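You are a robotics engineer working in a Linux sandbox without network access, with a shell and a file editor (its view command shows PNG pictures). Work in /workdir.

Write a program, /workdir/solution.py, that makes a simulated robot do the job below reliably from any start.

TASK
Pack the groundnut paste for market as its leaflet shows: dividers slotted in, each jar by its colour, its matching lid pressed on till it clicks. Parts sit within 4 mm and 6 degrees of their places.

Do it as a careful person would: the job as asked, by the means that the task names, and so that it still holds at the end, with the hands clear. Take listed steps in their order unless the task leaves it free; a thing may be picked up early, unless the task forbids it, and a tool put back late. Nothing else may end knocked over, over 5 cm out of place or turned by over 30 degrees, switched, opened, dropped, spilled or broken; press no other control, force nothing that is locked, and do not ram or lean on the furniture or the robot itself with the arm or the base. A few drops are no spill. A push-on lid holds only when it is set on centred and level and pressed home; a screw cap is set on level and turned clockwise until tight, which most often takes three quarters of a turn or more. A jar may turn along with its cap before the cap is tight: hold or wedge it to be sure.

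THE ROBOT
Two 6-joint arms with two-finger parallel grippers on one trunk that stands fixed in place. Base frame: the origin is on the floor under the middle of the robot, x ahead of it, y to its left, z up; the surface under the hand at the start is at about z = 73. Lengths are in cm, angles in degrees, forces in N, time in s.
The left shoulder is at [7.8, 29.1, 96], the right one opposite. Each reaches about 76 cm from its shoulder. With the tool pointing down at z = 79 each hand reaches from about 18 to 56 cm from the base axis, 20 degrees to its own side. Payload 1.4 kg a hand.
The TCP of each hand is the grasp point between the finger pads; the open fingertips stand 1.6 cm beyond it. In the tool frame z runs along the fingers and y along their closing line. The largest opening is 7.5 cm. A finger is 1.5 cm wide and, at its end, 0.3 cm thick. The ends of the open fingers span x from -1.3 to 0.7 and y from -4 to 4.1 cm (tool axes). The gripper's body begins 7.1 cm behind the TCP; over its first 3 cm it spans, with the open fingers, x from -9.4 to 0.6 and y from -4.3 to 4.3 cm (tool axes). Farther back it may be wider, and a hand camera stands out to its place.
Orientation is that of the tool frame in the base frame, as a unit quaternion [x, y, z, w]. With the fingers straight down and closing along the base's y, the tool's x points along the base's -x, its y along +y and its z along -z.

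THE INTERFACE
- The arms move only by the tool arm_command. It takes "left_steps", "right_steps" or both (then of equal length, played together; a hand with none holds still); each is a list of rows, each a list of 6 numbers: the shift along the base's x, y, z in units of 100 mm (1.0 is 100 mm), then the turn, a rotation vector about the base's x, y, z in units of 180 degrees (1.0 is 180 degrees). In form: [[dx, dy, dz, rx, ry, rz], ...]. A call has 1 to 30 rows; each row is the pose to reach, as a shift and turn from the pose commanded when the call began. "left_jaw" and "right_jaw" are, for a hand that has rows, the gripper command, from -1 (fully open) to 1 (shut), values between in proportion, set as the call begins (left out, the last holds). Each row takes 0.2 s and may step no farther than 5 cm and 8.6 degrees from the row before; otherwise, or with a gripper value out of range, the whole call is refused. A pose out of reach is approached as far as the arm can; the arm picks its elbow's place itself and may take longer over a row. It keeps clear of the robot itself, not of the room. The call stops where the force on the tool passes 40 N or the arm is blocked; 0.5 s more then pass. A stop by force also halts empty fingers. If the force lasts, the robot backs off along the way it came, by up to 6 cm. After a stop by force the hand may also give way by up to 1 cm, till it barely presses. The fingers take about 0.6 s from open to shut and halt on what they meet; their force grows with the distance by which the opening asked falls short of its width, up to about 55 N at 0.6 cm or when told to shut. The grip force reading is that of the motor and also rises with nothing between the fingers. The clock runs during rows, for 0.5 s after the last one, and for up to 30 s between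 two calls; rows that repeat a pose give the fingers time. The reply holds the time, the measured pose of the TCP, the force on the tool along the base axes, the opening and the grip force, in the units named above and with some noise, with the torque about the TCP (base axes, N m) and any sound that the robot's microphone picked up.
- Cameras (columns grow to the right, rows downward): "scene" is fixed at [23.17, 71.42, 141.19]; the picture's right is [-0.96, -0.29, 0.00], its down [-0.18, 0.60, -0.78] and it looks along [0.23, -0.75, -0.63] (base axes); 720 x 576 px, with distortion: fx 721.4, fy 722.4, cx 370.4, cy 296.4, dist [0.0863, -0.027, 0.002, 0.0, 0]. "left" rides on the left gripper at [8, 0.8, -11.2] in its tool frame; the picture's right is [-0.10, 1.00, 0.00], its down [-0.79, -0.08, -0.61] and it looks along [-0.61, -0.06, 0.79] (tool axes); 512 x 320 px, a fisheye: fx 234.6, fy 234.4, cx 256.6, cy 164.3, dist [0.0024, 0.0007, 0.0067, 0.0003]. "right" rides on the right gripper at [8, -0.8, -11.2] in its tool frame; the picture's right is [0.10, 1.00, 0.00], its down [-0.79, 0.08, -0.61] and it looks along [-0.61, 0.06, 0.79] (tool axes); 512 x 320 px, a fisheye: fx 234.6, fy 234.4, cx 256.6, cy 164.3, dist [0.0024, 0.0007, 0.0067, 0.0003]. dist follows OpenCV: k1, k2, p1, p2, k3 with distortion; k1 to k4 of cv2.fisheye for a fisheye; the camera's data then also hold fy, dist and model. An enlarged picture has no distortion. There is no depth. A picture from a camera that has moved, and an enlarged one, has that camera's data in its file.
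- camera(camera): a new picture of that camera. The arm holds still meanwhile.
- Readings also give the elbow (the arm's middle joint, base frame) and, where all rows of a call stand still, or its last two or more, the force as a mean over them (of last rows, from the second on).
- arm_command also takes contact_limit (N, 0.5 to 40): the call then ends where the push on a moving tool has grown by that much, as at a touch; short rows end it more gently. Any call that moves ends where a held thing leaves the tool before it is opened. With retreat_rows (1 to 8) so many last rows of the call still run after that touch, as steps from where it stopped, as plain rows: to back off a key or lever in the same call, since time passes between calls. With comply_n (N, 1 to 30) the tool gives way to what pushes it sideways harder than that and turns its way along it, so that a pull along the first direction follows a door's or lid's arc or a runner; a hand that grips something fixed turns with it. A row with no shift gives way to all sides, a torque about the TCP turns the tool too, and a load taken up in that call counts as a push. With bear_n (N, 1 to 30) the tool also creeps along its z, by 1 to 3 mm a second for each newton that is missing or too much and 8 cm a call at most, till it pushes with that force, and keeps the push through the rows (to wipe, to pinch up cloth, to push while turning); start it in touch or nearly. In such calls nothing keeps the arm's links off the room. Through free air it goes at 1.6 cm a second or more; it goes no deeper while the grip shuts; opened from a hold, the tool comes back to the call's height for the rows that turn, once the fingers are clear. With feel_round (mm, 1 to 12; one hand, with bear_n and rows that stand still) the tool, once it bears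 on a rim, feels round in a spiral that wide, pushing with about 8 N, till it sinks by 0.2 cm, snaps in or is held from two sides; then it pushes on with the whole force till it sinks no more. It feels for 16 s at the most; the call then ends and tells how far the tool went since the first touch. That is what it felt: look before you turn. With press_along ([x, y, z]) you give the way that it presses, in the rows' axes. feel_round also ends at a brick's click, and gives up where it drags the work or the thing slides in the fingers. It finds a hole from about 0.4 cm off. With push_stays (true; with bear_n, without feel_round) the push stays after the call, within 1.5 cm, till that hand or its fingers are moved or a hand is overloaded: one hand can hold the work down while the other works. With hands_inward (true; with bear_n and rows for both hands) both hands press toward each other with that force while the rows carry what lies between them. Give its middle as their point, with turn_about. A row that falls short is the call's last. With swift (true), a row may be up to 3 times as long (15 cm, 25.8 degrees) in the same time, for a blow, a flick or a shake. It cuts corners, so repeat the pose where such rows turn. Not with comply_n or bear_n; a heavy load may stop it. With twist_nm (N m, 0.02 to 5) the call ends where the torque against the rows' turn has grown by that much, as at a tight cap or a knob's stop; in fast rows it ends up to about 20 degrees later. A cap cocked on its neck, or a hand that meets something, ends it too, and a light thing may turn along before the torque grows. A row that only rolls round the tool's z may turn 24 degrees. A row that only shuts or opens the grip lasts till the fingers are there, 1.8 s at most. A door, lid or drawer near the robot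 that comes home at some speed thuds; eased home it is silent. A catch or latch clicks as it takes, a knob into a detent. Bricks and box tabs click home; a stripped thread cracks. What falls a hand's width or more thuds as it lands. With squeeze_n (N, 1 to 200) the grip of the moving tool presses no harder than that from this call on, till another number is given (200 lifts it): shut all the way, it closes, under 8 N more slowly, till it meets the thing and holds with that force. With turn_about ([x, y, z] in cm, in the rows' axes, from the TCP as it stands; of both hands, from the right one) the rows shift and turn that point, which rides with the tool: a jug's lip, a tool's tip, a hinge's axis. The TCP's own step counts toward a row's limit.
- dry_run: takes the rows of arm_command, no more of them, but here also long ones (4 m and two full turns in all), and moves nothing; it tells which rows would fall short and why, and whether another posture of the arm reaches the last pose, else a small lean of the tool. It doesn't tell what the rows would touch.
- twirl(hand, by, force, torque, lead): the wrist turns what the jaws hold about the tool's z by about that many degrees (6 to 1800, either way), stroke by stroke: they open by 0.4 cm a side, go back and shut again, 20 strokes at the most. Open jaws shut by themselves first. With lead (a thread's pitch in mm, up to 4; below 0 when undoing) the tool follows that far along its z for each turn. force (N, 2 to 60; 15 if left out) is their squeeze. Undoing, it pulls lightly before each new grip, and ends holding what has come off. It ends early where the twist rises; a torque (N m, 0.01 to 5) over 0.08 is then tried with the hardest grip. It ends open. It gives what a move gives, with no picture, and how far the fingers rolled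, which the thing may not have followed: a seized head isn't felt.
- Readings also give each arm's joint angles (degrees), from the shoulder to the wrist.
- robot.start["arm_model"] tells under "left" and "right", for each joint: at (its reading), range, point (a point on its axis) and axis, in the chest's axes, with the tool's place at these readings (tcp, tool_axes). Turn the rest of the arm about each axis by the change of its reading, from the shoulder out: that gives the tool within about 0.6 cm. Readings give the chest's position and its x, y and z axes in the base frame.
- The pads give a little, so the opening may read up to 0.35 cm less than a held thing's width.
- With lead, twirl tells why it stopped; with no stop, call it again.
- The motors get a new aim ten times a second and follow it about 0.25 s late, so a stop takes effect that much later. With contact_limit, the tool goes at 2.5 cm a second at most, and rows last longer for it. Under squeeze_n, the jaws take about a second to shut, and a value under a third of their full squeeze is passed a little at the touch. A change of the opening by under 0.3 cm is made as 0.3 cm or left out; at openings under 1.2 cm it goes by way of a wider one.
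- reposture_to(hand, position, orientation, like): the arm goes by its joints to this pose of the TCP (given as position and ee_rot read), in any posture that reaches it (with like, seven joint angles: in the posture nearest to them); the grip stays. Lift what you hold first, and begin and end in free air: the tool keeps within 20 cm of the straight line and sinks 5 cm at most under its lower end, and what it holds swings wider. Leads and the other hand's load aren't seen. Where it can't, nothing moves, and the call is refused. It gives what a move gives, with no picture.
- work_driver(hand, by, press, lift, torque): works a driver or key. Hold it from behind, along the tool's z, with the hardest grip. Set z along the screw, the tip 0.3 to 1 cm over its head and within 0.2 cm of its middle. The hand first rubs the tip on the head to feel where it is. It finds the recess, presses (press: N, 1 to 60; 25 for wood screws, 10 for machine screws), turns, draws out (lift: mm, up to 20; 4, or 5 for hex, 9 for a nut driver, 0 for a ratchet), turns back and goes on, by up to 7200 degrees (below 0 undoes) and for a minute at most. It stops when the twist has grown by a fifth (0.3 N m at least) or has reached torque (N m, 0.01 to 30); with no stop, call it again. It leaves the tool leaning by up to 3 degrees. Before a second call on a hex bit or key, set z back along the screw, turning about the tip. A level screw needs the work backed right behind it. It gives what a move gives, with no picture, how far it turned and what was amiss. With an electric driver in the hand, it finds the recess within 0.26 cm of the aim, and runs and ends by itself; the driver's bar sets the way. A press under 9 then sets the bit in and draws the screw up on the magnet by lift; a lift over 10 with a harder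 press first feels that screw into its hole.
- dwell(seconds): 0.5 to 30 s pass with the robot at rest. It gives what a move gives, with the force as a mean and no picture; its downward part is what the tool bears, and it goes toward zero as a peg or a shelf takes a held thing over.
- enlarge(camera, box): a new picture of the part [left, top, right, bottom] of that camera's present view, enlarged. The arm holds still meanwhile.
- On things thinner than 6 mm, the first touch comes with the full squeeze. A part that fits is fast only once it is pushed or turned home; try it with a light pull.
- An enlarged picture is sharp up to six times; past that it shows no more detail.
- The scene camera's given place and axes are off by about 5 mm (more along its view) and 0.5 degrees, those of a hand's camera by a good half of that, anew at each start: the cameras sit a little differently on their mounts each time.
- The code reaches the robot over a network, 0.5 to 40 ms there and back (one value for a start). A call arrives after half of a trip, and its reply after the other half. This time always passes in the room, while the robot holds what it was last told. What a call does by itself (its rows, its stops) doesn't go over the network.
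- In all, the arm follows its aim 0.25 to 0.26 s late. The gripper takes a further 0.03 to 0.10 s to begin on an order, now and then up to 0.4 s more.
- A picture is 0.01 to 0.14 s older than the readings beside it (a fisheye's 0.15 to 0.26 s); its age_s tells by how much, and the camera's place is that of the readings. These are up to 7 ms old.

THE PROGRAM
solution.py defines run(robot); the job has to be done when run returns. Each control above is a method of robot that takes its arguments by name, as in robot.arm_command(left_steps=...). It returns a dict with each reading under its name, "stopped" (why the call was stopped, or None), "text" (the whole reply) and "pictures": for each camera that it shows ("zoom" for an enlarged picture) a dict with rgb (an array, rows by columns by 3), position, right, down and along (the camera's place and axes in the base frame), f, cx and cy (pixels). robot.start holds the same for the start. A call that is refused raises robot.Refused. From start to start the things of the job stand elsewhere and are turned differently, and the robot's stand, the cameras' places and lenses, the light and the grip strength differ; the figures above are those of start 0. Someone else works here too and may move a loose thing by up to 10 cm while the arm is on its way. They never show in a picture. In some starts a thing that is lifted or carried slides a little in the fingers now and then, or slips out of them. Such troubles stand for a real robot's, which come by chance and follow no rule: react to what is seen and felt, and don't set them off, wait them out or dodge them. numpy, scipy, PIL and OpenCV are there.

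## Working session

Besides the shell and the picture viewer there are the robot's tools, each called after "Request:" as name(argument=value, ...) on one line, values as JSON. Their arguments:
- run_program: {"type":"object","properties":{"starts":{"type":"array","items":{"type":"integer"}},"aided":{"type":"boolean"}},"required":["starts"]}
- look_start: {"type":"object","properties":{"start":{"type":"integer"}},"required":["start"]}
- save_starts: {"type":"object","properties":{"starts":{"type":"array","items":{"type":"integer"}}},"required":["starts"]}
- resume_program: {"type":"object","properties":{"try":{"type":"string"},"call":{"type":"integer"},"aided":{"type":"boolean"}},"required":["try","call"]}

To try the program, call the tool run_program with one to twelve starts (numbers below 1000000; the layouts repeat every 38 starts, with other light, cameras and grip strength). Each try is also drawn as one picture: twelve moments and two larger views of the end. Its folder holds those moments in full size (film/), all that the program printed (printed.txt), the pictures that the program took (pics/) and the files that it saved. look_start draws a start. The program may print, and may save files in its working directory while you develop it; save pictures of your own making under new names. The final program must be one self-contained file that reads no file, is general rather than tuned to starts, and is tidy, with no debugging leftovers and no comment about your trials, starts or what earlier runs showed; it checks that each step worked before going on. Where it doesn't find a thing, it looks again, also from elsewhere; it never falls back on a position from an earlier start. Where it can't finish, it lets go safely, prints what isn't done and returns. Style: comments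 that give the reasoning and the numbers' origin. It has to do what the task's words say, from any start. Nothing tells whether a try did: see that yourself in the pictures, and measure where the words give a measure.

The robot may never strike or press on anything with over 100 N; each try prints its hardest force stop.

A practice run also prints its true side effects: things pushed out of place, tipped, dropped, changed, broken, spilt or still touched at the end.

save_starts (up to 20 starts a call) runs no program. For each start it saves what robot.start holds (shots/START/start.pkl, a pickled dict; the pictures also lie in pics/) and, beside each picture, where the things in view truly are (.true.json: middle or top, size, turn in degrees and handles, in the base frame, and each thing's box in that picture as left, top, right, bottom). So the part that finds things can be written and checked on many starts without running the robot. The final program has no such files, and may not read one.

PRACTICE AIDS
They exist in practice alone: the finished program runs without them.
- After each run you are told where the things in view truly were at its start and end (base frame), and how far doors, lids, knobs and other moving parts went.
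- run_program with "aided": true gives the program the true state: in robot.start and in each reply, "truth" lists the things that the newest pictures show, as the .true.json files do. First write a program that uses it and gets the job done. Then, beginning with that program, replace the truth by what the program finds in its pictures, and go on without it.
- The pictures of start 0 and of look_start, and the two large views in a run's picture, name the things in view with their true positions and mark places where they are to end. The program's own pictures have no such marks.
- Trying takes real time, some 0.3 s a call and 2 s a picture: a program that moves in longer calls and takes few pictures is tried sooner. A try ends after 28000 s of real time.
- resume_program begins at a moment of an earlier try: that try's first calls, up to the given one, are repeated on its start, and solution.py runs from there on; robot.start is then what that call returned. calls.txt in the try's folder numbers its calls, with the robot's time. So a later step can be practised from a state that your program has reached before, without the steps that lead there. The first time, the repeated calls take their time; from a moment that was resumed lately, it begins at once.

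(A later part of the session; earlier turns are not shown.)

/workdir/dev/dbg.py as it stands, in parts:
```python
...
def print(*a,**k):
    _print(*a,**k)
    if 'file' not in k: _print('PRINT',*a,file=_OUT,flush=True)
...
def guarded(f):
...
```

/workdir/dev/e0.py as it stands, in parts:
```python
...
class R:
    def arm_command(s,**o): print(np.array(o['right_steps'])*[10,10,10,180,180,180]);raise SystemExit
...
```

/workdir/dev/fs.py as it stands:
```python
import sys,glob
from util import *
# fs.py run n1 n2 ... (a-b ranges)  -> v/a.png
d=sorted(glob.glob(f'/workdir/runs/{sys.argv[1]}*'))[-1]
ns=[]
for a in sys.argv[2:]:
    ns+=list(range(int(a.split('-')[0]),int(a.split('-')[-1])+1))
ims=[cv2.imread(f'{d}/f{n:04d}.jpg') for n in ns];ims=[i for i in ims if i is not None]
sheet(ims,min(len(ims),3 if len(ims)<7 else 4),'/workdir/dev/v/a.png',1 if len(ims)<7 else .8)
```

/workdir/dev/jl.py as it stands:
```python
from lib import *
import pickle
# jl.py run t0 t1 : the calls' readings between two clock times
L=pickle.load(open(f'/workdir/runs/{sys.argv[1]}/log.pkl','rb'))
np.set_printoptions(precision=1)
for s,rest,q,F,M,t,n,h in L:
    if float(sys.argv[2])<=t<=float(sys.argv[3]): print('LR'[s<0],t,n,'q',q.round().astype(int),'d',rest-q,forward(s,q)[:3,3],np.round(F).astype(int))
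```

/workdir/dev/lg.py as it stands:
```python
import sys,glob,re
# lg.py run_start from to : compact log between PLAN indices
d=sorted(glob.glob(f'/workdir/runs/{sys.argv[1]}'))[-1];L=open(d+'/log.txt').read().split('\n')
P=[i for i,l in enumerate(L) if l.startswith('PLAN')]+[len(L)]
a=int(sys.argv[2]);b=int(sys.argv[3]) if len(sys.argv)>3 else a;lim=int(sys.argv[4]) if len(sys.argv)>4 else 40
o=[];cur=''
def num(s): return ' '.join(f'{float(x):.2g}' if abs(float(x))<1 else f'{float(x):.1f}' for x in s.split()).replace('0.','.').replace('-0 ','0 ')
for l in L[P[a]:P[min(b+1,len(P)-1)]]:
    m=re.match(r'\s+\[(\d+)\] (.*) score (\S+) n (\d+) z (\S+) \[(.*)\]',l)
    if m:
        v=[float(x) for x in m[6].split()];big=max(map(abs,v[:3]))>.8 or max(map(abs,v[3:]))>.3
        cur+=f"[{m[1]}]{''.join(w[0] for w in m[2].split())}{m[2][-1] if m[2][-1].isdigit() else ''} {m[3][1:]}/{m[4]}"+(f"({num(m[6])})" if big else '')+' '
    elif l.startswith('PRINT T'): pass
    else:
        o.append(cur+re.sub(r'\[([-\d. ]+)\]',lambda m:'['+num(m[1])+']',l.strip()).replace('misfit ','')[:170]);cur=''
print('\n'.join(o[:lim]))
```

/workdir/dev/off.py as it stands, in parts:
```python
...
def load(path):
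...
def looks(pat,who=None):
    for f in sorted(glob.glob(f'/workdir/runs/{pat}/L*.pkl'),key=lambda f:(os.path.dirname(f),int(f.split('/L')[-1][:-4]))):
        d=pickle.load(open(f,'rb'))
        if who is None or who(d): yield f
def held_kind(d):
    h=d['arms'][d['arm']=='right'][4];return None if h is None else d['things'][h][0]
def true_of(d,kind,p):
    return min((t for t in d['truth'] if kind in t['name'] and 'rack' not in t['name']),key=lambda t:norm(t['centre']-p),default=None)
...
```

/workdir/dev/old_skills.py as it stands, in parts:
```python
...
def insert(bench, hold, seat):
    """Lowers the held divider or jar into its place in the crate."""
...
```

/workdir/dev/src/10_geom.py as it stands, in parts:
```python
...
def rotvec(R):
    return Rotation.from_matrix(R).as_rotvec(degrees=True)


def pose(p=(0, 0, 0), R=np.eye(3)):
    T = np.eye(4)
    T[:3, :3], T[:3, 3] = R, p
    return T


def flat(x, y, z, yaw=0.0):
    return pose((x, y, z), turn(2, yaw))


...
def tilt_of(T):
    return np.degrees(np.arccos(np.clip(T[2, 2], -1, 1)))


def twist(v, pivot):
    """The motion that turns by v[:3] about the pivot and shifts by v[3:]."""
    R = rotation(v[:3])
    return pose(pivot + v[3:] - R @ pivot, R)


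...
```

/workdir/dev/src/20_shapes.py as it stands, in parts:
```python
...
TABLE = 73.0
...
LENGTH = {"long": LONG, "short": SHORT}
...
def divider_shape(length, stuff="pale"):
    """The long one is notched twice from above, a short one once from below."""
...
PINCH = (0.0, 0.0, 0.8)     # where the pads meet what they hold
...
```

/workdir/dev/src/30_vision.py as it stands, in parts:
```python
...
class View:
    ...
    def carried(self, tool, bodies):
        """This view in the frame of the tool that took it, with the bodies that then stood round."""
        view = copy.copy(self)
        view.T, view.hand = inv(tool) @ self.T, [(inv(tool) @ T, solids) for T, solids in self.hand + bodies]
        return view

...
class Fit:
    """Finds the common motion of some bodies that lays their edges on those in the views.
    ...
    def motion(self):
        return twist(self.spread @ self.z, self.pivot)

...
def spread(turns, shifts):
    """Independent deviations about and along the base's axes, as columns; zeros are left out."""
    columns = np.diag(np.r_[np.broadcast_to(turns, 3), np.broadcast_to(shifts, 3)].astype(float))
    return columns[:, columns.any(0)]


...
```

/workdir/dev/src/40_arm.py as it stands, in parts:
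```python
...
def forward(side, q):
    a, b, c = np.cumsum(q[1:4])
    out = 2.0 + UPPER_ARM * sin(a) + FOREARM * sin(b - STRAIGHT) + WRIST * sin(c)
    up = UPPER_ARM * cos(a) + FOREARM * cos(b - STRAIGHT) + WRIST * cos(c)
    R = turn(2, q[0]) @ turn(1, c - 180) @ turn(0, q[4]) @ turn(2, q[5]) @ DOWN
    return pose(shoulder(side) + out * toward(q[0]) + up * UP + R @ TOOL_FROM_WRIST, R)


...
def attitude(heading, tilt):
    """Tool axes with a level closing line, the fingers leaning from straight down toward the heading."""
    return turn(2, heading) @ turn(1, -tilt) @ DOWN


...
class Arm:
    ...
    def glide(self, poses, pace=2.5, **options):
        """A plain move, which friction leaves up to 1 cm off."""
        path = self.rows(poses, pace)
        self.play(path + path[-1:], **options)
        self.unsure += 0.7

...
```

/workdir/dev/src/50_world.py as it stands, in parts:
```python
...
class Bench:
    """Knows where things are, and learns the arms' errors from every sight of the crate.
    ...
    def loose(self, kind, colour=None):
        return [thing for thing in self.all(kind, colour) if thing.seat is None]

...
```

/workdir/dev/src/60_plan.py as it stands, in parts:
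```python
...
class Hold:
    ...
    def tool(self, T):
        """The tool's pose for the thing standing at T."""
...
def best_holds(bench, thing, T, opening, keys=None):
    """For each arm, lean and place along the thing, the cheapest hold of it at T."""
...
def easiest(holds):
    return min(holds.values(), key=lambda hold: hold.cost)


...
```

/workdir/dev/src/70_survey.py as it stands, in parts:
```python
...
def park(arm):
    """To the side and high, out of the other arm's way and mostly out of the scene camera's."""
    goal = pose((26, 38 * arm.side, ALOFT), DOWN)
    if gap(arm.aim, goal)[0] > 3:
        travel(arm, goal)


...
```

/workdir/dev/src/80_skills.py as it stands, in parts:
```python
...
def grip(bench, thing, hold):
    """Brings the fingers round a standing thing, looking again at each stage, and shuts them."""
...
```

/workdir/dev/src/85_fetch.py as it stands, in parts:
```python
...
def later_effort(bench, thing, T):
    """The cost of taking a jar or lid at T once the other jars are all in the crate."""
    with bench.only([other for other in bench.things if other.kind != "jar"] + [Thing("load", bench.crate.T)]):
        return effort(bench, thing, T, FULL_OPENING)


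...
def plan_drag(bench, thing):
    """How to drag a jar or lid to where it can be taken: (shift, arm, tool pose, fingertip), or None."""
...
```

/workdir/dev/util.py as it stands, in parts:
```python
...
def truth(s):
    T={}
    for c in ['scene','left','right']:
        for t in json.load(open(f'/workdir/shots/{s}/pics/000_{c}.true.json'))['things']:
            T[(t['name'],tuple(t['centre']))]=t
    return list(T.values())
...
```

```bash
cd /workdir/dev; grep -c jammed ../runs/*/log.txt | grep -v ':0'; grep ^map ../runs/039_start18/log.txt; python3 lg.py 039_start18 0 2 52; grep PLAN ../runs/039_start18/log.txt | cut -c1-100; python3 lg.py 039_start18 21 22 5
```

```text
../runs/039_start26/log.txt:4
map crate(55,8) leaflet(74,-1) rack(38,1) long divider(42,2) short divider(38,1) short divider(34,-1) red jar(51,24) red jar(38,32) red jar(64,25) yellow jar(39,21) yellow jar(54,33) yellow jar(67,11) red lid(41,-16) red lid(59,-21) red lid(62,-12) yellow lid(39,-24) yellow lid(68,0) yellow lid(74,-20)
PLAN long divider [42.1 2.4] [0 0] left 19 -5.0 -70 1.8 call 46
[14]r .83/463(-.07 .02 -.35 -.11 -.65 .14) [15]ld .96/133 [16]ld .87/117 take miss [.26 -.11 .15]
grip 0.52
[17]hld .68/53 [18]c0 .76/658 [19]hld .67/89 [.03 -.1 9.1 .02 .33 9.0] 1.5 TRUE [0 .1 8.9] tilt 2 dz 0.7 EST [.03 .07 9.0] 64
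[20]c0 .76/619 [21]hld .74/146(.06 1.6 .16 0 -.01 -.01) [-.04 -.25 6.3 -.05 -.28 5.7] 1.8 TRUE [0 -.2 6.0] tilt 2 dz 0.7 EST [.02 -.26 6.0] 67
[22]c0 .73/605 [23]hld .70/137 [.11 .39 5.0 .11 .43 5.0] 1.2 TRUE [.1 .4 5.0] tilt 1 dz 0.1 EST [.11 .37 5.0] 70
[24]c0 .74/590 [25]hld .73/146 [-.12 -.48 4.4 -.12 -.47 4.3] 0.8 TRUE [-.1 -.4 4.3] tilt 1 dz 0.1 EST [-.11 -.45 4.3] 73
[26]c0 .74/599 [27]hld .74/153 [.22 -.43 4.5 .22 -.58 4.4] 0.5 TRUE [.2 -.4 4.4] tilt 1 dz 0.2 EST [.23 -.49 4.4] 76
[28]c0 .74/591 [29]hld .74/158 [-.04 -.33 4.5 -.04 -.33 4.4] 0.6 TRUE [0 -.2 4.4] tilt 1 dz 0.1 EST [-.02 -.32 4.5] 79
[30]c0 .72/579 [.49 .18 3.4 .49 .11 3.7] 1.1 TRUE [.5 .2 3.6] tilt 1 dz 0.5 EST [.46 .13 3.6] 82
[31]c0 .73/588 [32]hld .71/49 [.12 .06 4.7 .12 -.14 4.7] 0.3 TRUE [.1 0 4.7] tilt 0 dz 0.2 EST [.11 -.04 4.7] 87
[33]c0 .74/580 [34]hld .51/68 [-.29 -.21 4.6 -.29 -.21 4.5] 0.4 TRUE [-.4 -.1 3.8] tilt 5 dz 1.8 EST [-.28 -.2 4.5] 90
[35]c0 .73/576 [-.15 .17 3.7 -.15 0 3.6] 0.7 TRUE [-.3 .1 2.8] tilt 6 dz 1.9 EST [-.15 .06 3.6] 93
[36]c0 .74/581(-.04 .03 .85 .14 -.15 .05) [37]hld .32/22 [-.31 -.42 4.2 -.31 -.63 4.0] 0.7 TRUE [-.41 -.39 3.3] tilt 6 dz 2.0 EST [-.3 -.51 4.1] 97
[38]c0 .75/603 [39]hld .37/46 [-.13 -.1 4.9 -.13 -.18 4.8] 0.3 TRUE [-.3 -.09 3.7] tilt 10 dz 3.3 EST [-.12 -.15 4.9] 100
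[40]c0 .74/571 [-.15 -.06 3.4 -.15 -.11 3.2] 0.6 TRUE [-.4 -.09 2.1] tilt 10 dz 3.4 EST [-.14 -.1 3.3] 103
[41]c0 .72/576(-.05 .08 .89 .25 -.03 -.21) [.21 .26 3.2 .21 .08 3.2] 1.1 TRUE [.01 .2 1.9] tilt 11 dz 3.8 EST [.22 .14 3.2] 106
[42]c0 .72/566 [.18 .09 3.1 .18 .13 3.2] 1.0 TRUE [-.1 .1 1.9] tilt 11 dz 3.8 EST [.18 .07 3.2] 109
[43]c0 .63/568 [44]ld .46/63(.13 .02 -2.2 .33 .47 -.14) DONE long divider [-.27 .83 3.0 -.28 .09 3.0] 229.7
TROUBLE the long divider stands 3.0 cm too high [('advance', 2214), ('deliver', 2171), ('slot_in', 1799), ('finish', 1758)] call 114
PLAN long divider [55.4 7.4] [0 0] left 26 -7.0 -90 3.4 call 116
[45]c0 .73/555 [46]yj .56/141(.02 -.19 0 .9 -.39 .28) [47]c0 .73/511 [48]c0 .67/434 take miss [-.09 .2 -.61]
[49]c0 .66/429 take miss [-.21 .37 -.53]
[50]c0 .66/395 take miss [.03 -.03 -.25]
grip 0.52
[51]hld .32/17 [52]c0 .72/627 [53]hld .35/35 [-.38 .01 7.8 -.38 -.12 7.9] 0.3 TRUE [-.2 -.09 6.7] tilt 11 dz 3.8 EST [-.39 -.05 7.9] 140
[54]c0 .73/627 [55]hld .31/44 [-.08 -.08 6.5 -.08 -.06 6.3] 0.7 TRUE [.1 -.1 5.3] tilt 12 dz 4.0 EST [-.06 -.07 6.4] 143
[56]c0 .70/595(.11 .06 -.31 -.02 -.39 -.05) [57]hld .36/45 [-.21 .03 5.0 -.21 .26 5.0] 0.4 TRUE [0 .1 4.1] tilt 10 dz 3.3 EST [-.2 .13 5.0] 146
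[58]c0 .70/559(.1 .04 -1.2 -.27 -.52 -.04) [-.28 -.21 3.0 -.28 .15 3.0] 0.4 TRUE [0 -.1 2.2] tilt 9 dz 3.2 EST [-.27 -.04 3.0] 149
[59]c0 .69/553(.06 .12 -.09 0 -.44 -.19) [-.24 .06 3.0 -.24 .24 3.0] 0.9 TRUE [0 0 2.1] tilt 9 dz 3.1 EST [-.24 .12 3.0] 152
[60]c0 .68/543 [-.24 .16 3.0 -.24 .28 3.0] 1.3 TRUE [0 0 2.1] tilt 9 dz 3.2 EST [-.24 .18 3.0] 155
[61]c0 .66/634 [62]ld .39/51(-.11 .01 -1.5 .05 .05 .09) DONE long divider [-.29 .47 3.1 -.29 .08 3.1] 314.9
TROUBLE the long divider stands 3.1 cm too high [('advance', 2214), ('deliver', 2171), ('slot_in', 1799), ('finish', 1758)] call 160
PLAN long divider [55.4 6.6] [0 0] left 26 -7.0 -89 3.4 call 162
[63]c0 .75/640 [64]yj .55/140(-.03 -.12 0 .03 .54 -.06) [65]c0 .73/506 [66]c0 .68/413 take miss [.11 .04 -.17]
grip 0.52
[67]hld .32/13 [68]c0 .72/619 [69]hld .43/35 [-.35 -.3 6.8 -.35 -.37 6.5] 1.7 TRUE [-.21 -.4 5.7] tilt 11 dz 3.6 EST [-.32 -.29 6.7] 180
[70]c0 .72/616 [71]hld .43/51 [-.03 -.1 6.8 -.04 -.09 6.5] 0.8 TRUE [.1 -.2 5.7] tilt 10 dz 3.3 EST [-.01 -.11 6.6] 183
[72]c0 .69/583 [73]hld .43/52 [-.05 -.08 4.5 -.05 .26 4.2] 1.0 TRUE [.2 0 3.6] tilt 9 dz 3.0 EST [-.02 .1 4.4] 186
[74]c0 .68/560(.07 .09 -1.0 -.19 -.42 -0) [-.21 .09 3.0 -.21 .33 3.0] 0.4 TRUE [0 0 2.3] tilt 8 dz 2.8 EST [-.2 .2 3.0] 189
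[75]c0 .64/466(.22 .03 -.7 .16 -.75 -.04) [-.28 .06 .71 -.29 .39 1.1] 1.3 TRUE [0 0 .6] tilt 4 dz 1.2 EST [-.32 .2 .9] 192
[76]c0 .63/407(.48 -.04 -.25 .16 -.65 -.1) [-.32 .07 -.3 -.32 .25 -.25] 0.2 TRUE [0 0 -0] tilt 0 dz 0.0 EST [-.33 .15 -.28] 195
[77]c0 .63/536 [78]ld .94/103(.27 -.04 -.07 -.13 -.17 .34) DONE long divider [-.16 -.05 .09 -.16 .1 .05] 381.9
PLAN long divider [42.09  2.37] [0. 0.] left 19 -5.0 -70 1.8 call 46
PLAN long divider [55.41  7.44] [0. 0.] left 26 -7.0 -90 3.4 call 116
PLAN long divider [55.41  6.64] [0. 0.] left 26 -7.0 -89 3.4 call 162
PLAN short divider [34.09 -1.15] [3.3 0. ] left 26 -2.6 -70 1.7 call 200
PLAN short divider [38.21  0.28] [-3.3  0. ] left 12 -2.6 -70 1.0 call 262
PLAN drag [67.72  0.09] [-1.22 -6.89] right 51 call 311
PLAN red jar [63.75 25.22] [6.6 3.3] left 32 0.0 -5 2.3 call 325
PLAN red jar [51.12 23.58] [-6.6  3.3] left 19 0.0 -8 0.9 call 361
PLAN red jar [38.4  31.99] [0.  3.3] left 26 0.0 4 1.9 call 405
PLAN yellow jar [38.08 22.4 ] [ 6.6 -3.3] left 19 0.0 -13 0.6 call 454
PLAN yellow jar [54.   33.78] [ 0.  -3.3] left 19 0.0 -5 2.3 call 490
PLAN yellow jar [68.31 11.41] [-6.6 -3.3] left 45 0.0 -37 7.1 call 523
PLAN yellow jar [38.88 12.18] [-6.6 -3.3] left 19 0.0 -28 0.7 call 544
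PLAN red lid [ 62.08 -12.45] [6.6 3.3] right 32 0.0 17 2.4 call 594
PLAN red lid [ 41.12 -15.58] [0.  3.3] left 26 0.0 -52 1.0 call 668
PLAN red lid [ 59.55 -19.28] [-6.6  3.3] right 19 0.0 11 7.1 call 708
PLAN red lid [ 42.46 -10.14] [-6.6  3.3] left 19 0.0 -58 0.6 call 735
PLAN yellow lid [ 38.6  -23.72] [ 6.6 -3.3] right 19 0.0 1 1.8 call 795
PLAN yellow lid [66.17 -6.91] [ 0.  -3.3] right 41 0.0 21 5.2 call 833
PLAN yellow lid [ 42.08 -10.22] [ 0.  -3.3] left 19 0.0 -58 0.5 call 855
PLAN yellow lid [ 73.93 -20.18] [-6.6 -3.3] right 49 0.0 8 9.3 call 897
```

```bash
cd /workdir/dev; cat off.py lib.py util.py ed.py mk.sh; python3 fs.py 039_start18 27 32 34 37 39 53; ls ../runs | tr '\n' ' '
```

```text
from lib import *
import pickle,json
def note(*a):
    if len(a)>1 and isinstance(a[1],Fit): FITS.append(a)
import lib;lib.note=note;FITS=[]
SEATS=[s for x in STEPS for s in x[2]]
_P={}
def pic(run,at):
    if run not in _P: _P[run]=[(f,json.load(open(f))) for f in glob.glob(f'{run}/pics/*_zoom.json')]
    f,p=min(_P[run],key=lambda e:norm(e[1]['position']-at));return dict(p,rgb=cv2.imread(f[:-4]+'png')[:,:,::-1])
def load(path):
    d=pickle.load(open(path,'rb'));b=Bench.__new__(Bench);b.state=d['state'];b.cov=d['cov'];b.zone=d['zone'];b.arms=[]
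    b.things=[Thing(k,T,c) for k,T,c,_,_ in d['things']];b.crate=b.all('crate')[0]
    for t,(_,_,_,c,s) in zip(b.things,d['things']): t.carrier=None if c is None else b.things[c];t.seat=None if s is None else SEATS[s]
    for i,(name,x) in enumerate(zip(('left','right'),d['arms'])):
        a=Arm.__new__(Arm);a.name=name;a.side=1-2*i;a.offsets=b.state[6*i:6*i+6];(a.rest,a.unsure,a.mount,a.given_mount,h,a.grip,ho)=x
        a.joints=a.rest;a.opening=7.5;a.views=[];a.held=None if h is None else b.things[h];a.hold=ho and Hold(ho[0],(a,ho[1],ho[2]),ho[3]);b.arms.append(a)
    if 'arm' not in d: return b
    a=b.arms[d['arm']=='right'];a.joints=d['joints'];a.opening=d['opening']
    v=View(pic(os.path.dirname(path),(forward(a.side,a.joints)@a.given_mount)[:3,3]));v.joints=d['joints'];a.place(v)
    return b,a,v,d
def looks(pat,who=None):
    for f in sorted(glob.glob(f'/workdir/runs/{pat}/L*.pkl'),key=lambda f:(os.path.dirname(f),int(f.split('/L')[-1][:-4]))):
        d=pickle.load(open(f,'rb'))
        if who is None or who(d): yield f
def held_kind(d):
    h=d['arms'][d['arm']=='right'][4];return None if h is None else d['things'][h][0]
def true_of(d,kind,p):
    return min((t for t in d['truth'] if kind in t['name'] and 'rack' not in t['name']),key=lambda t:norm(t['centre']-p),default=None)
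def true_crate(d):
    t=true_of(d,'crate',np.zeros(3));return t and flat(*t['centre'][:2],t['foot_top_z'][0],t['yaw'])
import glob,os,sys
from util import *
for _f in sorted(glob.glob('/workdir/dev/src/*.py')): exec(compile(open(_f).read(),_f,'exec'),globals())
np.set_printoptions(precision=2,suppress=True,linewidth=170)
def overlay(view,bodies,others=(),k=1.0,im=None,col=None):
    if im is None:
        im=np.clip(view.rgb[:,:,::-1],0,255).astype('uint8').copy()
        if k!=1: im=cv2.resize(im,None,fx=k,fy=k,interpolation=cv2.INTER_CUBIC)
    o=Outline(view,bodies,others)
    if len(o.points):
        px,n,l,_=o.linearise(np.eye(4),np.zeros(3))
        for p,nn,ll,c in zip(px,n,l,o.coloured):
            t=np.array([-nn[1],nn[0]])*min(ll*.2,3);a=((p-t+.5)*k-.5)*16;b=((p+t+.5)*k-.5)*16
            cv2.line(im,tuple(a.astype(int)),tuple(b.astype(int)),col or((0,255,0) if c else (255,255,0)),1,16,4)
    return im
def tool_of(r,h): return pose(r[h+'_position'],Rotation.from_quat(r[h+'_ee_rot']).as_matrix())
def true_pose(t): return flat(t['centre'][0],t['centre'][1],t['foot_top_z'][0],t['yaw'])
import json,pickle,numpy as np,cv2
def truth(s):
    T={}
    for c in ['scene','left','right']:
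        for t in json.load(open(f'/workdir/shots/{s}/pics/000_{c}.true.json'))['things']:
            T[(t['name'],tuple(t['centre']))]=t
    return list(T.values())
def start(s): return pickle.load(open(f'/workdir/shots/{s}/start.pkl','rb'))
def loadpic(f):
    d=json.load(open(f.replace('.png','.json')))
    d={k:(np.array(v) if isinstance(v,list) else v) for k,v in d.items()}
    d['rgb']=cv2.imread(f)[:,:,::-1].copy(); return d
def sheet(ims,cols,out,scale=1.0):
    H=max(i.shape[0] for i in ims);W=max(i.shape[1] for i in ims)
    ims=[cv2.copyMakeBorder(i,0,H-i.shape[0],0,W-i.shape[1],0) for i in ims]
    while len(ims)%cols: ims.append(np.zeros_like(ims[0]))
    im=np.vstack([np.hstack(ims[i:i+cols]) for i in range(0,len(ims),cols)])
    if scale!=1: im=cv2.resize(im,None,fx=scale,fy=scale,interpolation=cv2.INTER_AREA)
    cv2.imwrite(out,im)
def plot(series,size=(520,380),title='',eq=False):
    """series: list of (x,y,colour,line?)"""
    W,H=size;im=np.full((H,W,3),255,np.uint8)
    X=np.concatenate([np.asarray(s[0],float) for s in series]);Y=np.concatenate([np.asarray(s[1],float) for s in series])
    x0,x1,y0,y1=X.min(),X.max()+1e-9,Y.min(),Y.max()+1e-9
    f=lambda x,y:(int(45+(x-x0)/(x1-x0)*(W-60)),int(H-25-(y-y0)/(y1-y0)*(H-50)))
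    for t in np.linspace(0,1,5):
        x=x0+t*(x1-x0);y=y0+t*(y1-y0)
        cv2.line(im,f(x,y0),f(x,y1),(225,)*3);cv2.line(im,f(x0,y),f(x1,y),(225,)*3)
        cv2.putText(im,'%.2f'%x,(f(x,y0)[0]-18,H-8),0,.4,(0,0,0));cv2.putText(im,'%.2f'%y,(0,f(x0,y)[1]),0,.4,(0,0,0))
    for s in series:
        P=[f(a,b) for a,b in zip(s[0],s[1])]
        if len(s)<4 or s[3]: cv2.polylines(im,[np.array(P)],False,s[2],1,16)
        for p in P: cv2.circle(im,p,2,s[2],-1)
    cv2.putText(im,title,(50,15),0,.5,(0,0,0));return im
def sub(f,a,b):
    p='/workdir/dev/src/'+f;s=open(p).read();assert s.count(a)==1,(f,a,s.count(a));open(p,'w').write(s.replace(a,b))
#!/bin/bash
cd /workdir/dev; cat src/*.py "$@" > ../solution.py; python3 -m py_compile ../solution.py
003_start1 004_start0 005_start0 006_start0 006_start3 007_start3 008_start3 009_start0 010_start28 010_start34 011_start28 011_start34 012_start0 012_start3 013_start3 014_start3 015_start3 015_start5 016_start3 016_start5 017_start3 017_start6 018_start3 018_start6 019_start3 020_start3 020_start6 021_start44 021_start49 021_start53 021_start59 021_start60 021_start62 021_start64 021_start74 023_start0 023_start21 023_start3 023_start5 024_start0 024_start21 024_start3 024_start5 025_start0 025_start1 025_start2 025_start21 025_start3 025_start5 026_start0 026_start1 026_start2 026_start21 026_start4 026_start7 027_start0 027_start1 027_start2 027_start4 027_start5 027_start7 028_start1 029_start0 029_start2 029_start4 029_start5 029_start7 029_start9 030_start15 030_start24 030_start26 030_start31 031_start24 032_start24 033_start13 033_start24 033_start25 033_start26 033_start31 033_start33 033_start4 033_start6 034_start6 035_start6 036_start25 037_start26 038_start1 038_start11 038_start22 038_start25 038_start26 038_start32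 038_start33 038_start6 039_start10 039_start12 039_start14 039_start16 039_start17 039_start18 039_start19 039_start20 039_start22 039_start26 039_start3 039_start8 
```

View /workdir/dev/v/a.png

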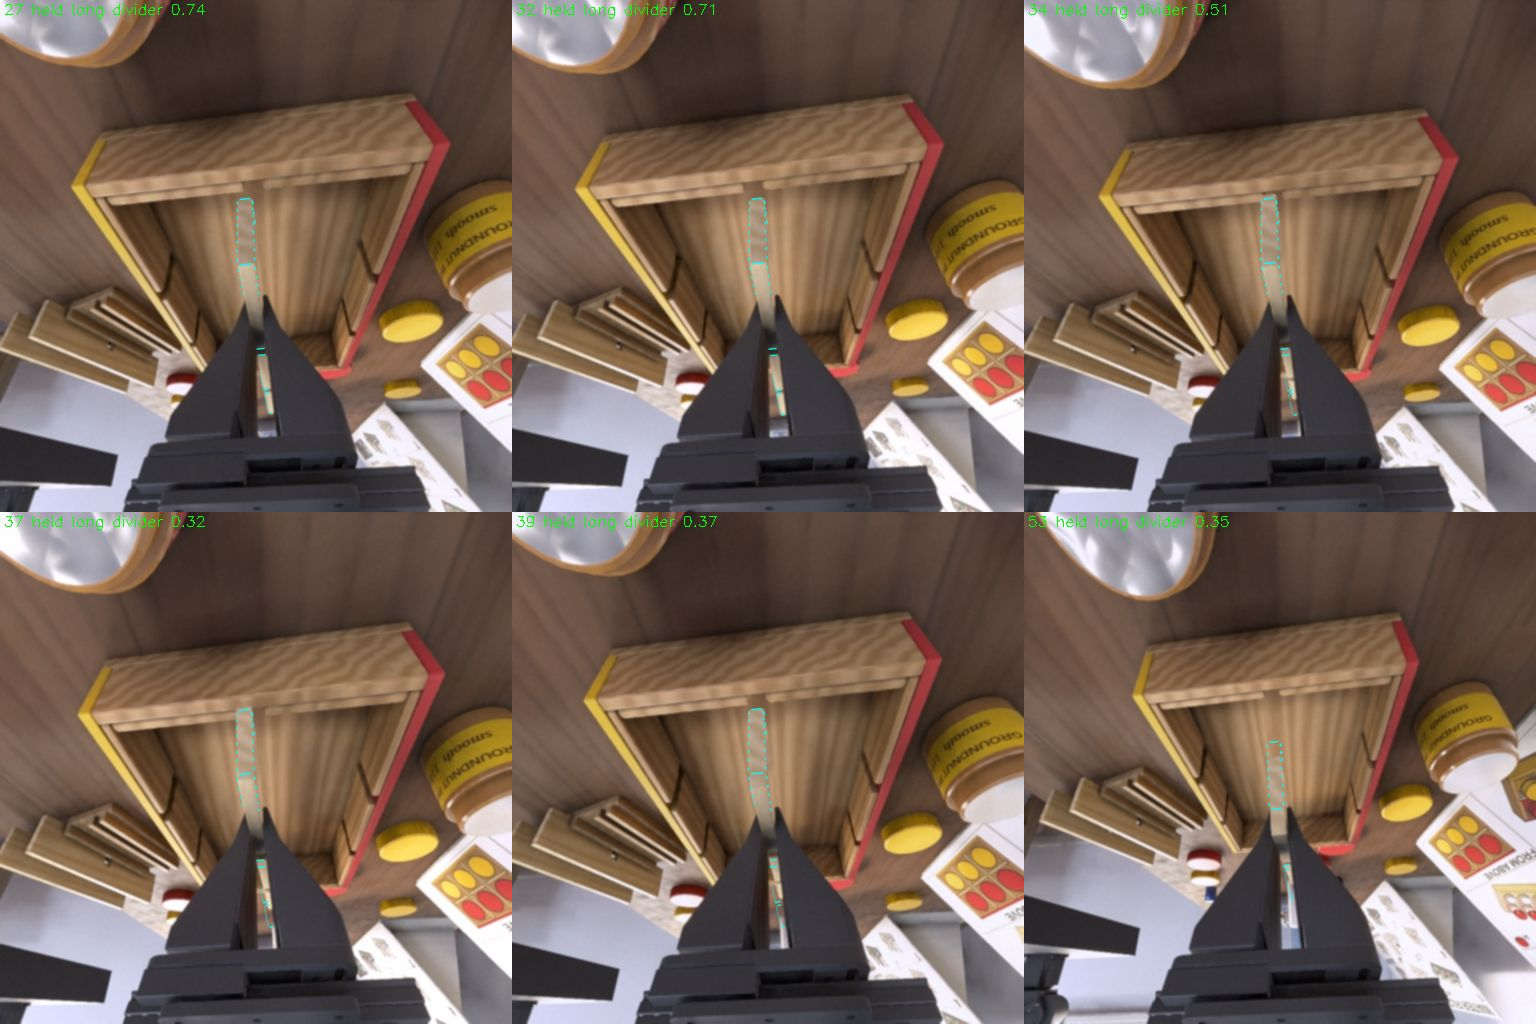

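```bash
cd /workdir/dev; cat > t_hd.py <<'E'
from off import *
def one(f):
    b,a,v,d=load(f);th=a.held
    if d['pushed']: return
    across,up=np.array([0.,1,0]),a.grip[:3,2]
    views=[v.carried(a.tool,[])];solids=divider_shape(LENGTH[th.kind],'table')
    axes=np.kron(np.eye(2),np.c_[np.cross(across,up),across,up])
    n=Fit(views,[(a.grip,solids)],[],np.array(PINCH),axes@spread([0,1,.2],[.08,.06,.08]))
    W=[]
    for ang in(-12,-8,-4,4,8,12):
        g=twist(np.r_[0,ang,0,0,0,0.],np.array(PINCH))@a.grip
        w=Fit(views,[(g,solids)],[],np.array(PINCH),axes@spread([0,2,.2],[.2,.06,.2]));W.append((w.score,w.motion@g))
    s,g=max(W,key=lambda e:e[0])
    t=true_of(d,th.kind,th.T[:3,3])
    est=lambda g:tilt_of(a.tool@g)
    print(f.split('/')[-2][4:],f.split('/')[-1][1:-4],th.kind[0],f'n {n.score:.2f}/{est(n.motion@a.grip):.0f} w {s:.2f}/{est(g):.0f} true {t and t["tilt"]}', '<<' if s>n.score+.08 else '')
for f in looks(sys.argv[1],lambda d:held_kind(d) in('long','short')):
    if int(f.split('/L')[-1][:-4])<int(sys.argv[2]): one(f)
E
python3 t_hd.py 039_start18 200 | paste - - ; python3 t_hd.py 039_start26 480 | paste - -
```

```text
start18 60 l n 0.68/1 w 0.80/3 true 3 <<	start18 64 l n 0.62/1 w 0.65/3 true 2 
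start18 67 l n 0.59/1 w 0.65/2 true 2 	start18 70 l n 0.70/1 w 0.70/1 true 1 
start18 73 l n 0.71/1 w 0.71/1 true 1 	start18 76 l n 0.70/1 w 0.70/1 true 1 
start18 79 l n 0.71/1 w 0.71/1 true 1 	start18 87 l n 0.71/0 w 0.71/1 true 0 
start18 90 l n 0.43/1 w 0.70/5 true 5 <<	start18 97 l n 0.32/1 w 0.72/6 true 6 <<
start18 100 l n 0.39/0 w 0.61/10 true 10 <<	start18 137 l n 0.32/0 w 0.49/5 true 11 <<
start18 140 l n 0.36/0 w 0.44/8 true 11 <<	start18 143 l n 0.31/1 w 0.45/5 true 12 <<
start18 146 l n 0.29/1 w 0.44/4 true 10 <<	start18 176 l n 0.32/1 w 0.46/4 true 10 <<
start18 180 l n 0.36/2 w 0.52/6 true 11 <<	start18 183 l n 0.39/0 w 0.45/4 true 10 
start18 186 l n 0.31/1 w 0.40/4 true 9 <<	
start26 161 l n 0.68/0 w 0.82/2 true 1 <<	start26 164 l n 0.70/2 w 0.81/1 true 2 <<
start26 167 l n 0.72/1 w 0.81/3 true 1 <<	start26 170 l n 0.64/0 w 0.71/2 true 0 
start26 173 l n 0.70/0 w 0.77/2 true 0 	start26 199 s n 0.61/0 w 0.57/3 true 0 
start26 203 s n 0.54/1 w 0.50/4 true 1 	start26 206 s n 0.65/1 w 0.64/3 true 1 
start26 209 s n 0.62/1 w 0.63/2 true 1 	start26 255 s n 0.64/1 w 0.61/3 true 1 
start26 259 s n 0.60/2 w 0.60/1 true 2 	start26 262 s n 0.47/0 w 0.51/2 true 16 
start26 265 s n 0.47/0 w 0.50/3 true 17 	start26 268 s n 0.56/0 w 0.57/2 true 17 
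start26 271 s n 0.55/1 w 0.57/3 true 18 	start26 274 s n 0.58/0 w 0.59/3 true 19 
start26 281 s n 0.65/1 w 0.65/3 true 17 	start26 284 s n 0.60/1 w 0.62/2 true 17 
start26 287 s n 0.60/1 w 0.60/2 true 17 	start26 290 s n 0.60/1 w 0.61/3 true 17 
start26 297 s n 0.60/0 w 0.59/2 true 17 	start26 300 s n 0.58/1 w 0.59/2 true 17 
start26 303 s n 0.57/1 w 0.59/2 true 17 	start26 306 s n 0.59/1 w 0.60/3 true 17 
start26 313 s n 0.59/0 w 0.59/2 true 17 	start26 316 s n 0.59/0 w 0.58/2 true 17 
start26 319 s n 0.59/0 w 0.58/2 true 17 	start26 322 s n 0.57/0 w 0.56/2 true 17 
start26 329 s n 0.55/2 w 0.52/3 true 2 	start26 332 s n 0.53/2 w 0.54/3 true 2 
start26 335 s n 0.52/1 w 0.53/4 true 1 	start26 338 s n 0.59/1 w 0.59/3 true 1 
start26 345 s n 0.64/1 w 0.64/3 true 1 	start26 348 s n 0.58/0 w 0.58/3 true 1 
start26 377 s n 0.48/0 w 0.54/12 true 13 	start26 381 s n 0.44/0 w 0.53/8 true 13 <<
start26 384 s n 0.43/1 w 0.52/11 true 11 <<	start26 387 s n 0.41/1 w 0.53/9 true 12 <<
start26 390 s n 0.42/0 w 0.51/8 true 11 <<	start26 393 s n 0.41/0 w 0.47/8 true 11 
start26 396 s n 0.42/0 w 0.50/8 true 11 <<	start26 401 s n 0.40/1 w 0.48/14 true 9 <<
start26 404 s n 0.46/0 w 0.49/12 true 10 	start26 407 s n 0.39/1 w 0.47/5 true 8 
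start26 410 s n 0.50/1 w 0.44/4 true 6 	start26 413 s n 0.35/1 w 0.46/7 true 5 <<
start26 416 s n 0.33/1 w 0.47/11 true 3 <<	start26 438 s n 0.36/2 w 0.46/10 true 0 <<
start26 442 s n 0.31/2 w 0.44/14 true 20 <<	start26 445 s n 0.38/1 w 0.49/13 true 18 <<
start26 448 s n 0.39/0 w 0.47/13 true 0 	start26 455 s n 0.39/0 w 0.46/12 true 0 
start26 461 s n 0.38/0 w 0.47/13 true 0 <<	start26 467 s n 0.39/0 w 0.48/12 true 0 <<
start26 474 s n 0.37/2 w 0.50/14 true 20 <<	start26 477 s n 0.38/0 w 0.50/12 true 17 <<
```

```bash
cd /workdir/dev; python3 lg.py 039_start18 20 20 6; cat > t_f.py <<'E'
from off import *
import time
for n in (311,897):
    b=load(f'/workdir/runs/039_start18/s{n}.pkl')
    for t in b.things: t.home=t.T
    t=max(b.loose('lid','yellow'),key=lambda t:t.T[0,3])
    for p in (t.T[:2,3].copy(),(74.8,-23.7)):
        t.T=flat(*p,TABLE)
        takes=best_holds(b,t,t.T,7.5);t0=time.time();pl=plan_drag(b,t)
        print(n,p,'now',takes and easiest(takes).cost,'later',later_effort(b,t,t.T),'drag',pl and (pl[0],pl[1].name,180-tilt_of(pl[2])),time.time()-t0)
print([(str(t),t.T[:2,3]) for t in b.things if not t.carrier])
E
python3 t_f.py; python3 - <<'E'
import sys;sys.path.insert(0,'/workdir/dev')
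from util import *
for t in truth(18): 
    if t['centre'][0]>60 and t['centre'][1]<0: print(t['name'],t['centre'])
E
```

```text
PLAN yellow lid [73.9 -2.2] [-6.6 -3.3] right 49 0.0 8 9.3 call 897
[375]yl .67/28(.02 .07 0 1.9 -1.2 -.06) TROUBLE the yellow lid needs another hold [('<genexpr>', 2246), ('advance', 2213), ('take', 1612), ('grip', 1577)] call 902
TROUBLE a yellow lid is out of reach [('pack', 2246), ('<genexpr>', 2246), ('advance', 2212), ('choose', 2145)] call 904
TROUBLE a yellow lid is out of reach [('pack', 2246), ('<genexpr>', 2246), ('advance', 2212), ('choose', 2145)] call 906
TROUBLE a yellow lid is out of reach [('pack', 2246), ('<genexpr>', 2246), ('advance', 2212), ('choose', 2145)] call 908
TROUBLE a yellow lid is out of reach [('pack', 2246), ('<genexpr>', 2246), ('advance', 2212), ('choose', 2145)] call 910
311 [ 73.93 -20.18] now 7.596330724825273 later 7.596330724825273 drag (array([-9.96, -8.36,  0.  ]), 'right', np.float64(46.0)) 1.0114305019378662
311 (74.8, -23.7) now 8.351879255762732 later 8.351879255762732 drag (array([-9.4 , -3.42,  0.  ]), 'right', np.float64(40.0)) 8.650675058364868
897 [ 73.93 -20.18] now 4.998036146168466 later 4.998036146168466 drag (array([-13.,   0.,   0.]), 'right', np.float64(46.0)) 4.976556062698364
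897 (74.8, -23.7) now 8.328442165886015 later 8.328442165886015 drag (array([-13.,   0.,   0.]), 'right', np.float64(68.0)) 8.509364366531372
[('crate', array([51.61,  6.35])), ('leaflet', array([74.23, -1.2 ])), ('rack', array([38.11,  0.3 ])), ('yellow lid', array([ 74.8, -23.7]))]
jar lid [74.8, -23.7, 73.8]
jar lid [68.5, -2.3, 73.8]
jar lid [61.7, -12.2, 73.8]
```

```bash
cd /workdir/dev; grep ^map ../runs/039_start22/log.txt; python3 lg.py 039_start22 15 17 30; python3 jl.py 039_start22 1275 1312
```

```text
map crate(42,-4) leaflet(61,-1) rack(23,-3) long divider(27,-3) short divider(23,-3) short divider(19,-3) red jar(42,13) red jar(20,11) red jar(55,21) yellow jar(28,14) yellow jar(43,21) yellow jar(53,13) red lid(35,-31) red lid(55,-6) red lid(25,-19) yellow lid(43,-20) yellow lid(20,-29) yellow lid(53,-25)
PLAN yellow lid [2.2 -29.9] [6.6 -3.3] right -3 0.0 0 4.6 call 624
[270]yl .74/39(0 0 0 .18 .39 -.06) [271]yl .89/21 take miss [-2.0 .07 -5.8]
take miss [-1.6 .14 -5.5]
take miss [-1.4 .09 -5.3]
grip 0.0
TROUBLE the fingers closed to 0.0 cm on the yellow lid [('<genexpr>', 2246), ('advance', 2213), ('take', 1612), ('grip', 1600)] call 641
places yellow lid 1.7x2(22,-23)
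PLAN yellow lid [21.7 -22.6] [6.6 -3.3] right -3 0.0 25 4.0 call 652
SOUND/STOP [] stopped in row 10 (right hand): the force on the tool passed its limit at 40 N (the readings are from after the stop); the commanded pose is now the measure
TROUBLE the right arm was stopped: stopped in row 10 (right hand): the force on the tool passed its limit at 40 N (the readings are from after the stop); the commanded po
PLAN yellow lid [21.7 -22.6] [6.6 -3.3] right -3 0.0 25 4.0 call 655
[272]yl .76/50 take miss [.2 .04 -.15]
grip 5.36
[273]hyl .00/0 [274]c0 .78/415(0 .42 .15 -.32 -.04 -.08) [275]hyl .77/43 [276]yj .48/67 [.26 .88 5.2 .26 .88 5.2] 1.1 TRUE [.16 .81 5.1] tilt 1 dz 0.1 EST [.26 .87 5.2] 669
[277]c0 .68/444 [278]hyl .83/46 [.1 .08 3.1 .1 .08 3.1] 0.3 TRUE [0 0 3.1] tilt 0 dz -0.0 EST [.1 .08 3.1] 672
[279]c0 .66/464 [280]hyl .83/46 [-.01 .12 2.0 -.01 .12 2.0] 0.3 TRUE [-.1 -.01 2.0] tilt 0 dz 0.0 EST [0 .12 2.0] 675
[281]c0 .70/480 [282]hyl .69/40 [-.01 .15 .53 -.01 .15 .53] 1.2 TRUE [0 0 .6] tilt 1 dz 0.1 EST [0 .14 .53] 679
[283]c0 .66/466 [284]yl .49/47 lid [.12 .15 .24] 0.8033642903993282
press 20 [1.0, -0.2, 0.2] [-.16 -.11 -.01]
SOUND/STOP ['heard: snap'] None 1379.7 call 688
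press 27 [2.3, 2.0, 0.7] [-.17 -.17 -.1]
[285]c0 .70/468 DONE yellow lid 1385.0
[286]c0 .74/521 [287]c0 .73/380 [288]c0 .76/391 [289]lorjwil .84/142(0 0 0 -.35 .09 -.01) [290]lorjwil .79/148 [291]lorjwil .75/132 [292]loyjwil .46/130 [293]loyjwil .38/117 [294]loyjwil .35/104 INSPECT  c[-1.0 -4.0 0][-1.0 -3.0] c[0 -2.0 0][0 -2.0] c[0 0 0][0 -1.0] c[-1.0 1.0 0][-1.0 1.0] c[0 -3.0 0][-1.0 -3.0] c[1.0 -1.0 0][1.0 -2.0]
R 1275.5 5 q [  3  -1 140  43   1  -1] d [  0.4   2.4   8.5 -11.    0.3   0.6] [ 22.6 -29.   84. ] [ 5 -2  0]
R 1276.7 17 q [  3   2 143  38   1  -1] d [  0.1   7.3   8.7 -15.9   0.4   0.1] [ 22.5 -28.9  82.2] [ 2 -1  1]
R 1277.4 1 q [  3   1 143  38   1  -1] d [ 0.1  2.8  3.1 -5.5  0.2  0. ] [ 22.6 -29.   82.2] [2 0 0]
R 1278.1 1 q [  3   1 143  38   1  -1] d [ 0.1  2.8  3.  -5.5  0.2  0. ] [ 22.5 -29.   82.2] [2 0 0]
R 1279.3 15 q [  3   4 144  35   1   0] d [  0.4  11.    8.4 -19.6   0.4  -0.1] [ 22.3 -29.   81. ] [ 4  1 -2]
R 1280.4 19 q [  3   3 144  34   1  -1] d [  0.1  11.    8.3 -18.8   0.4   0. ] [ 22.5 -28.9  81. ] [ 6  0 -3]
R 1281.5 17 q [  3   3 144  36   1   0] d [  0.2   8.    8.1 -16.4   0.4  -0.1] [ 22.2 -28.9  81.3] [ 2 -1 -4]
R 1282.7 29 q [  3   4 145  34   1   0] d [  0.3  10.5   7.8 -18.7   0.4  -0.2] [ 22.1 -29.   80.7] [ 5  0 -2]
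R 1283.8 17 q [  3   3 145  35   1  -1] d [  0.1   8.4   7.5 -15.3   0.4  -0.1] [ 22.4 -28.9  81.2] [ 3 -1 -2]
R 1284.9 29 q [  3   4 146  33   0  -1] d [ -0.2  10.6   7.1 -17.9   0.6  -0.1] [ 21.9 -28.9  80.5] [ 5 -1 -2]
R 1286.0 17 q [  3   3 145  34   0  -1] d [ -0.3   7.7   6.8 -14.6   0.7   0.1] [ 21.9 -28.9  80.7] [ 2  0 -3]
R 1287.1 28 q [  3   5 147  32   0   0] d [ -0.1  10.    6.1 -16.5   0.6  -0.2] [ 21.5 -29.   80. ] [ 5  1 -2]
R 1291.4 7 q [  3   4 147  32   1  -1] d [  0.   10.3   6.  -16.6   0.4  -0. ] [ 21.6 -28.9  80.1] [ 2  1 -1]
R 1293.1 3 q [  3   4 147  32   1  -1] d [ -0.1  10.5   5.9 -16.5   0.4  -0. ] [ 21.6 -28.9  80.1] [ 3 -1 -2]
R 1294.2 20 q [  3   3 145  34   1   0] d [-0.1 -5.7 -2.5  8.9  0.1 -0.1] [ 22.2 -28.9  80.9] [ 2 -1 -3]
R 1294.9 12 q [  3   3 145  34   1  -1] d [ 28.9  -4.6 -43.4  50.7   4.7 -31. ] [ 22.  -28.9  81. ] [ 1  0 -4]
R 1295.6 1 q [  3   3 145  34   1   0] d [ 29.   -4.6 -43.3  50.6   4.7 -31.1] [ 22.  -28.9  81. ] [ 1  0 -4]
R 1297.8 8 q [ -5  16 125  26   1   7] d [ 21.9  -4.7 -40.2  49.6  -2.  -23.8] [ 36.5 -32.9  81.7] [-5  1  1]
R 1298.5 1 q [ -5  16 125  26   1   7] d [ 21.9  -4.7 -40.3  49.7  -2.  -23.7] [ 36.5 -32.9  81.7] [-4  1  2]
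R 1300.6 8 q [ 23  11 133  32  -1 -19] d [ 19.7   4.  -51.7  51.5   2.5 -22.5] [ 27.6 -19.9  81.4] [ 5  1 -2]
R 1301.3 1 q [ 23  10 133  32  -1 -19] d [ 19.7   4.1 -51.8  51.5   2.5 -22.4] [ 27.6 -19.9  81.4] [ 4  1 -2]
R 1304.6 13 q [ -3  20 145  14   1  27] d [0. 0. 0. 0. 0. 0.] [ 25.6 -32.6  74.6] [ 2 -1  2]
R 1305.7 3 q [ -2  20 145  14   1  26] d [-0.1 -0.   0.  -0.1  0.1  0.2] [ 25.6 -32.6  74.6] [ 3 -2  2]
R 1310.5 21 q [ -2   1 138  40   0  26] d [-0.2  0.  -0.2  0.3  0.6  0.5] [ 25.6 -32.7  83.7] [ 2 -1 -1]
```

```bash
cd /workdir/dev; ls -t | head -40 | tr '\n' ' '; grep -l dry_run *.py; for f in $(grep -l dry_run x*.py | tail -1); do cat $f; done; python3 - <<'E'
import sys;sys.path.insert(0,'/workdir/dev')
from util import *
for s in range(38):
    L=[t for t in truth(s) if ('lid' in t['name'] or 'paste jar' in t['name']) and t['centre'][0]<27]
    if L: print(s,[(t['name'][-3:],t['centre'][:2]) for t in L])
E
```

```text
t_f.py t_hd.py t_ed.py t1.py sm.py dry.py dbg.py x_res.py ins.py src_bak5 sc.py rk.py t8.py t7.py x_e.py jumps.py t6.py src_bak4 jl.py r8.py r7.py res.sh src r5.py r6.py r4.py r3.py r2.py p1.py src_bak3 e25.py e23.py e20.py ed.py src_bak2 top2.py e24.py e23.pkl e22.py e21.py x_e.py
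def _r(robot):
    b=Bench(robot);D=[]
    for a in b.arms: park(a)
    for arm in b.arms:
      def dry(Ts):
        base=forward(arm.side,arm.rest)
        return robot.dry_run(**{arm.name+'_steps':[[*((T[:3,3]-base[:3,3])/10).tolist(),*(rotvec(T[:3,:3]@base[:3,:3].T)/180).tolist()] for T in Ts]})
      for op in (3.6,7.5):
        arm.jaws(op)
        for hd,tilt,y,z in itertools.product((-80,-40,0),(5,19,32,45,57),(25,17,10,3,-5,-12),(76.5,85)):
            if op>7 and (z>80 or tilt not in(5,32)): continue
            if arm.side<0 and (z>80 or op>7): continue
            xs=np.arange(34,8,-1.)
            Ts=[pose((x,y*arm.side,z),attitude(hd*arm.side,tilt)) for x in xs]
            try: r=dry(Ts);t=r['text']
            except robot.Refused as e: t='REF '+str(e)
            D.append((arm.side,op,hd,tilt,y,z,t))
    pickle.dump(D,open('D.pkl','wb'))
run=guarded(_r)
4 [('jar', [26.1, 28.3]), ('lid', [24.2, -10.8])]
6 [('jar', [26.2, 25.5]), ('jar', [26.7, 34.5]), ('lid', [26.1, -5.9])]
11 [('lid', [26.5, -16.1]), ('lid', [22.8, -0.7])]
14 [('lid', [24.7, -5.8])]
17 [('jar', [24.8, 11.1])]
20 [('lid', [26.3, -11.9])]
22 [('jar', [20.6, 10.8]), ('lid', [20.9, -29.0]), ('lid', [25.3, -19.3])]
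29 [('lid', [26.0, -23.3])]
37 [('lid', [24.1, -8.2])]
```

```bash
cd /workdir/dev; cat > x_e2.py <<'E'
def _r(robot):
    b=Bench(robot);D=[]
    for a in b.arms: park(a)
    arm=b.arms[1]
    def dry(Ts):
        base=forward(arm.side,arm.rest)
        return robot.dry_run(**{arm.name+'_steps':[[*((T[:3,3]-base[:3,3])/10).tolist(),*(rotvec(T[:3,:3]@base[:3,:3].T)/180).tolist()] for T in Ts]})
    for hd,tilt,y,z in itertools.product((-60,-30,0,30,60),(-15,-3,12),(-38,-30,-22,-14),(76,83,92)):
        xs=np.arange(36,12,-1.)
        Ts=[pose((x,y,z),attitude(hd,tilt)) for x in xs]
        try: r=dry(Ts);t=r['text']
        except robot.Refused as e: t='REF '+str(e)
        D.append((hd,tilt,y,z,t))
    pickle.dump(D,open('D.pkl','wb'))
    arm.glide([pose((28,-30,92),attitude(0,-3))])
    arm.glide([pose((17,-30,88),attitude(0,-3))],pace=1);print(arm.reply['text']);print(arm.rest,arm.joints,{k:v for k,v in arm.reply.items() if k not in('text','pictures') and 'left' not in k})
    r=robot.arm_command(right_steps=[[0,0,0,0,0,0]]*3);print(r['right_position'])
    r=robot.arm_command(right_steps=[[.3,0,0,0,0,0]]*5);print(r['right_position'])
run=guarded(_r)
E
./mk.sh dbg.py x_e2.py
```

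```text
(no output)
```

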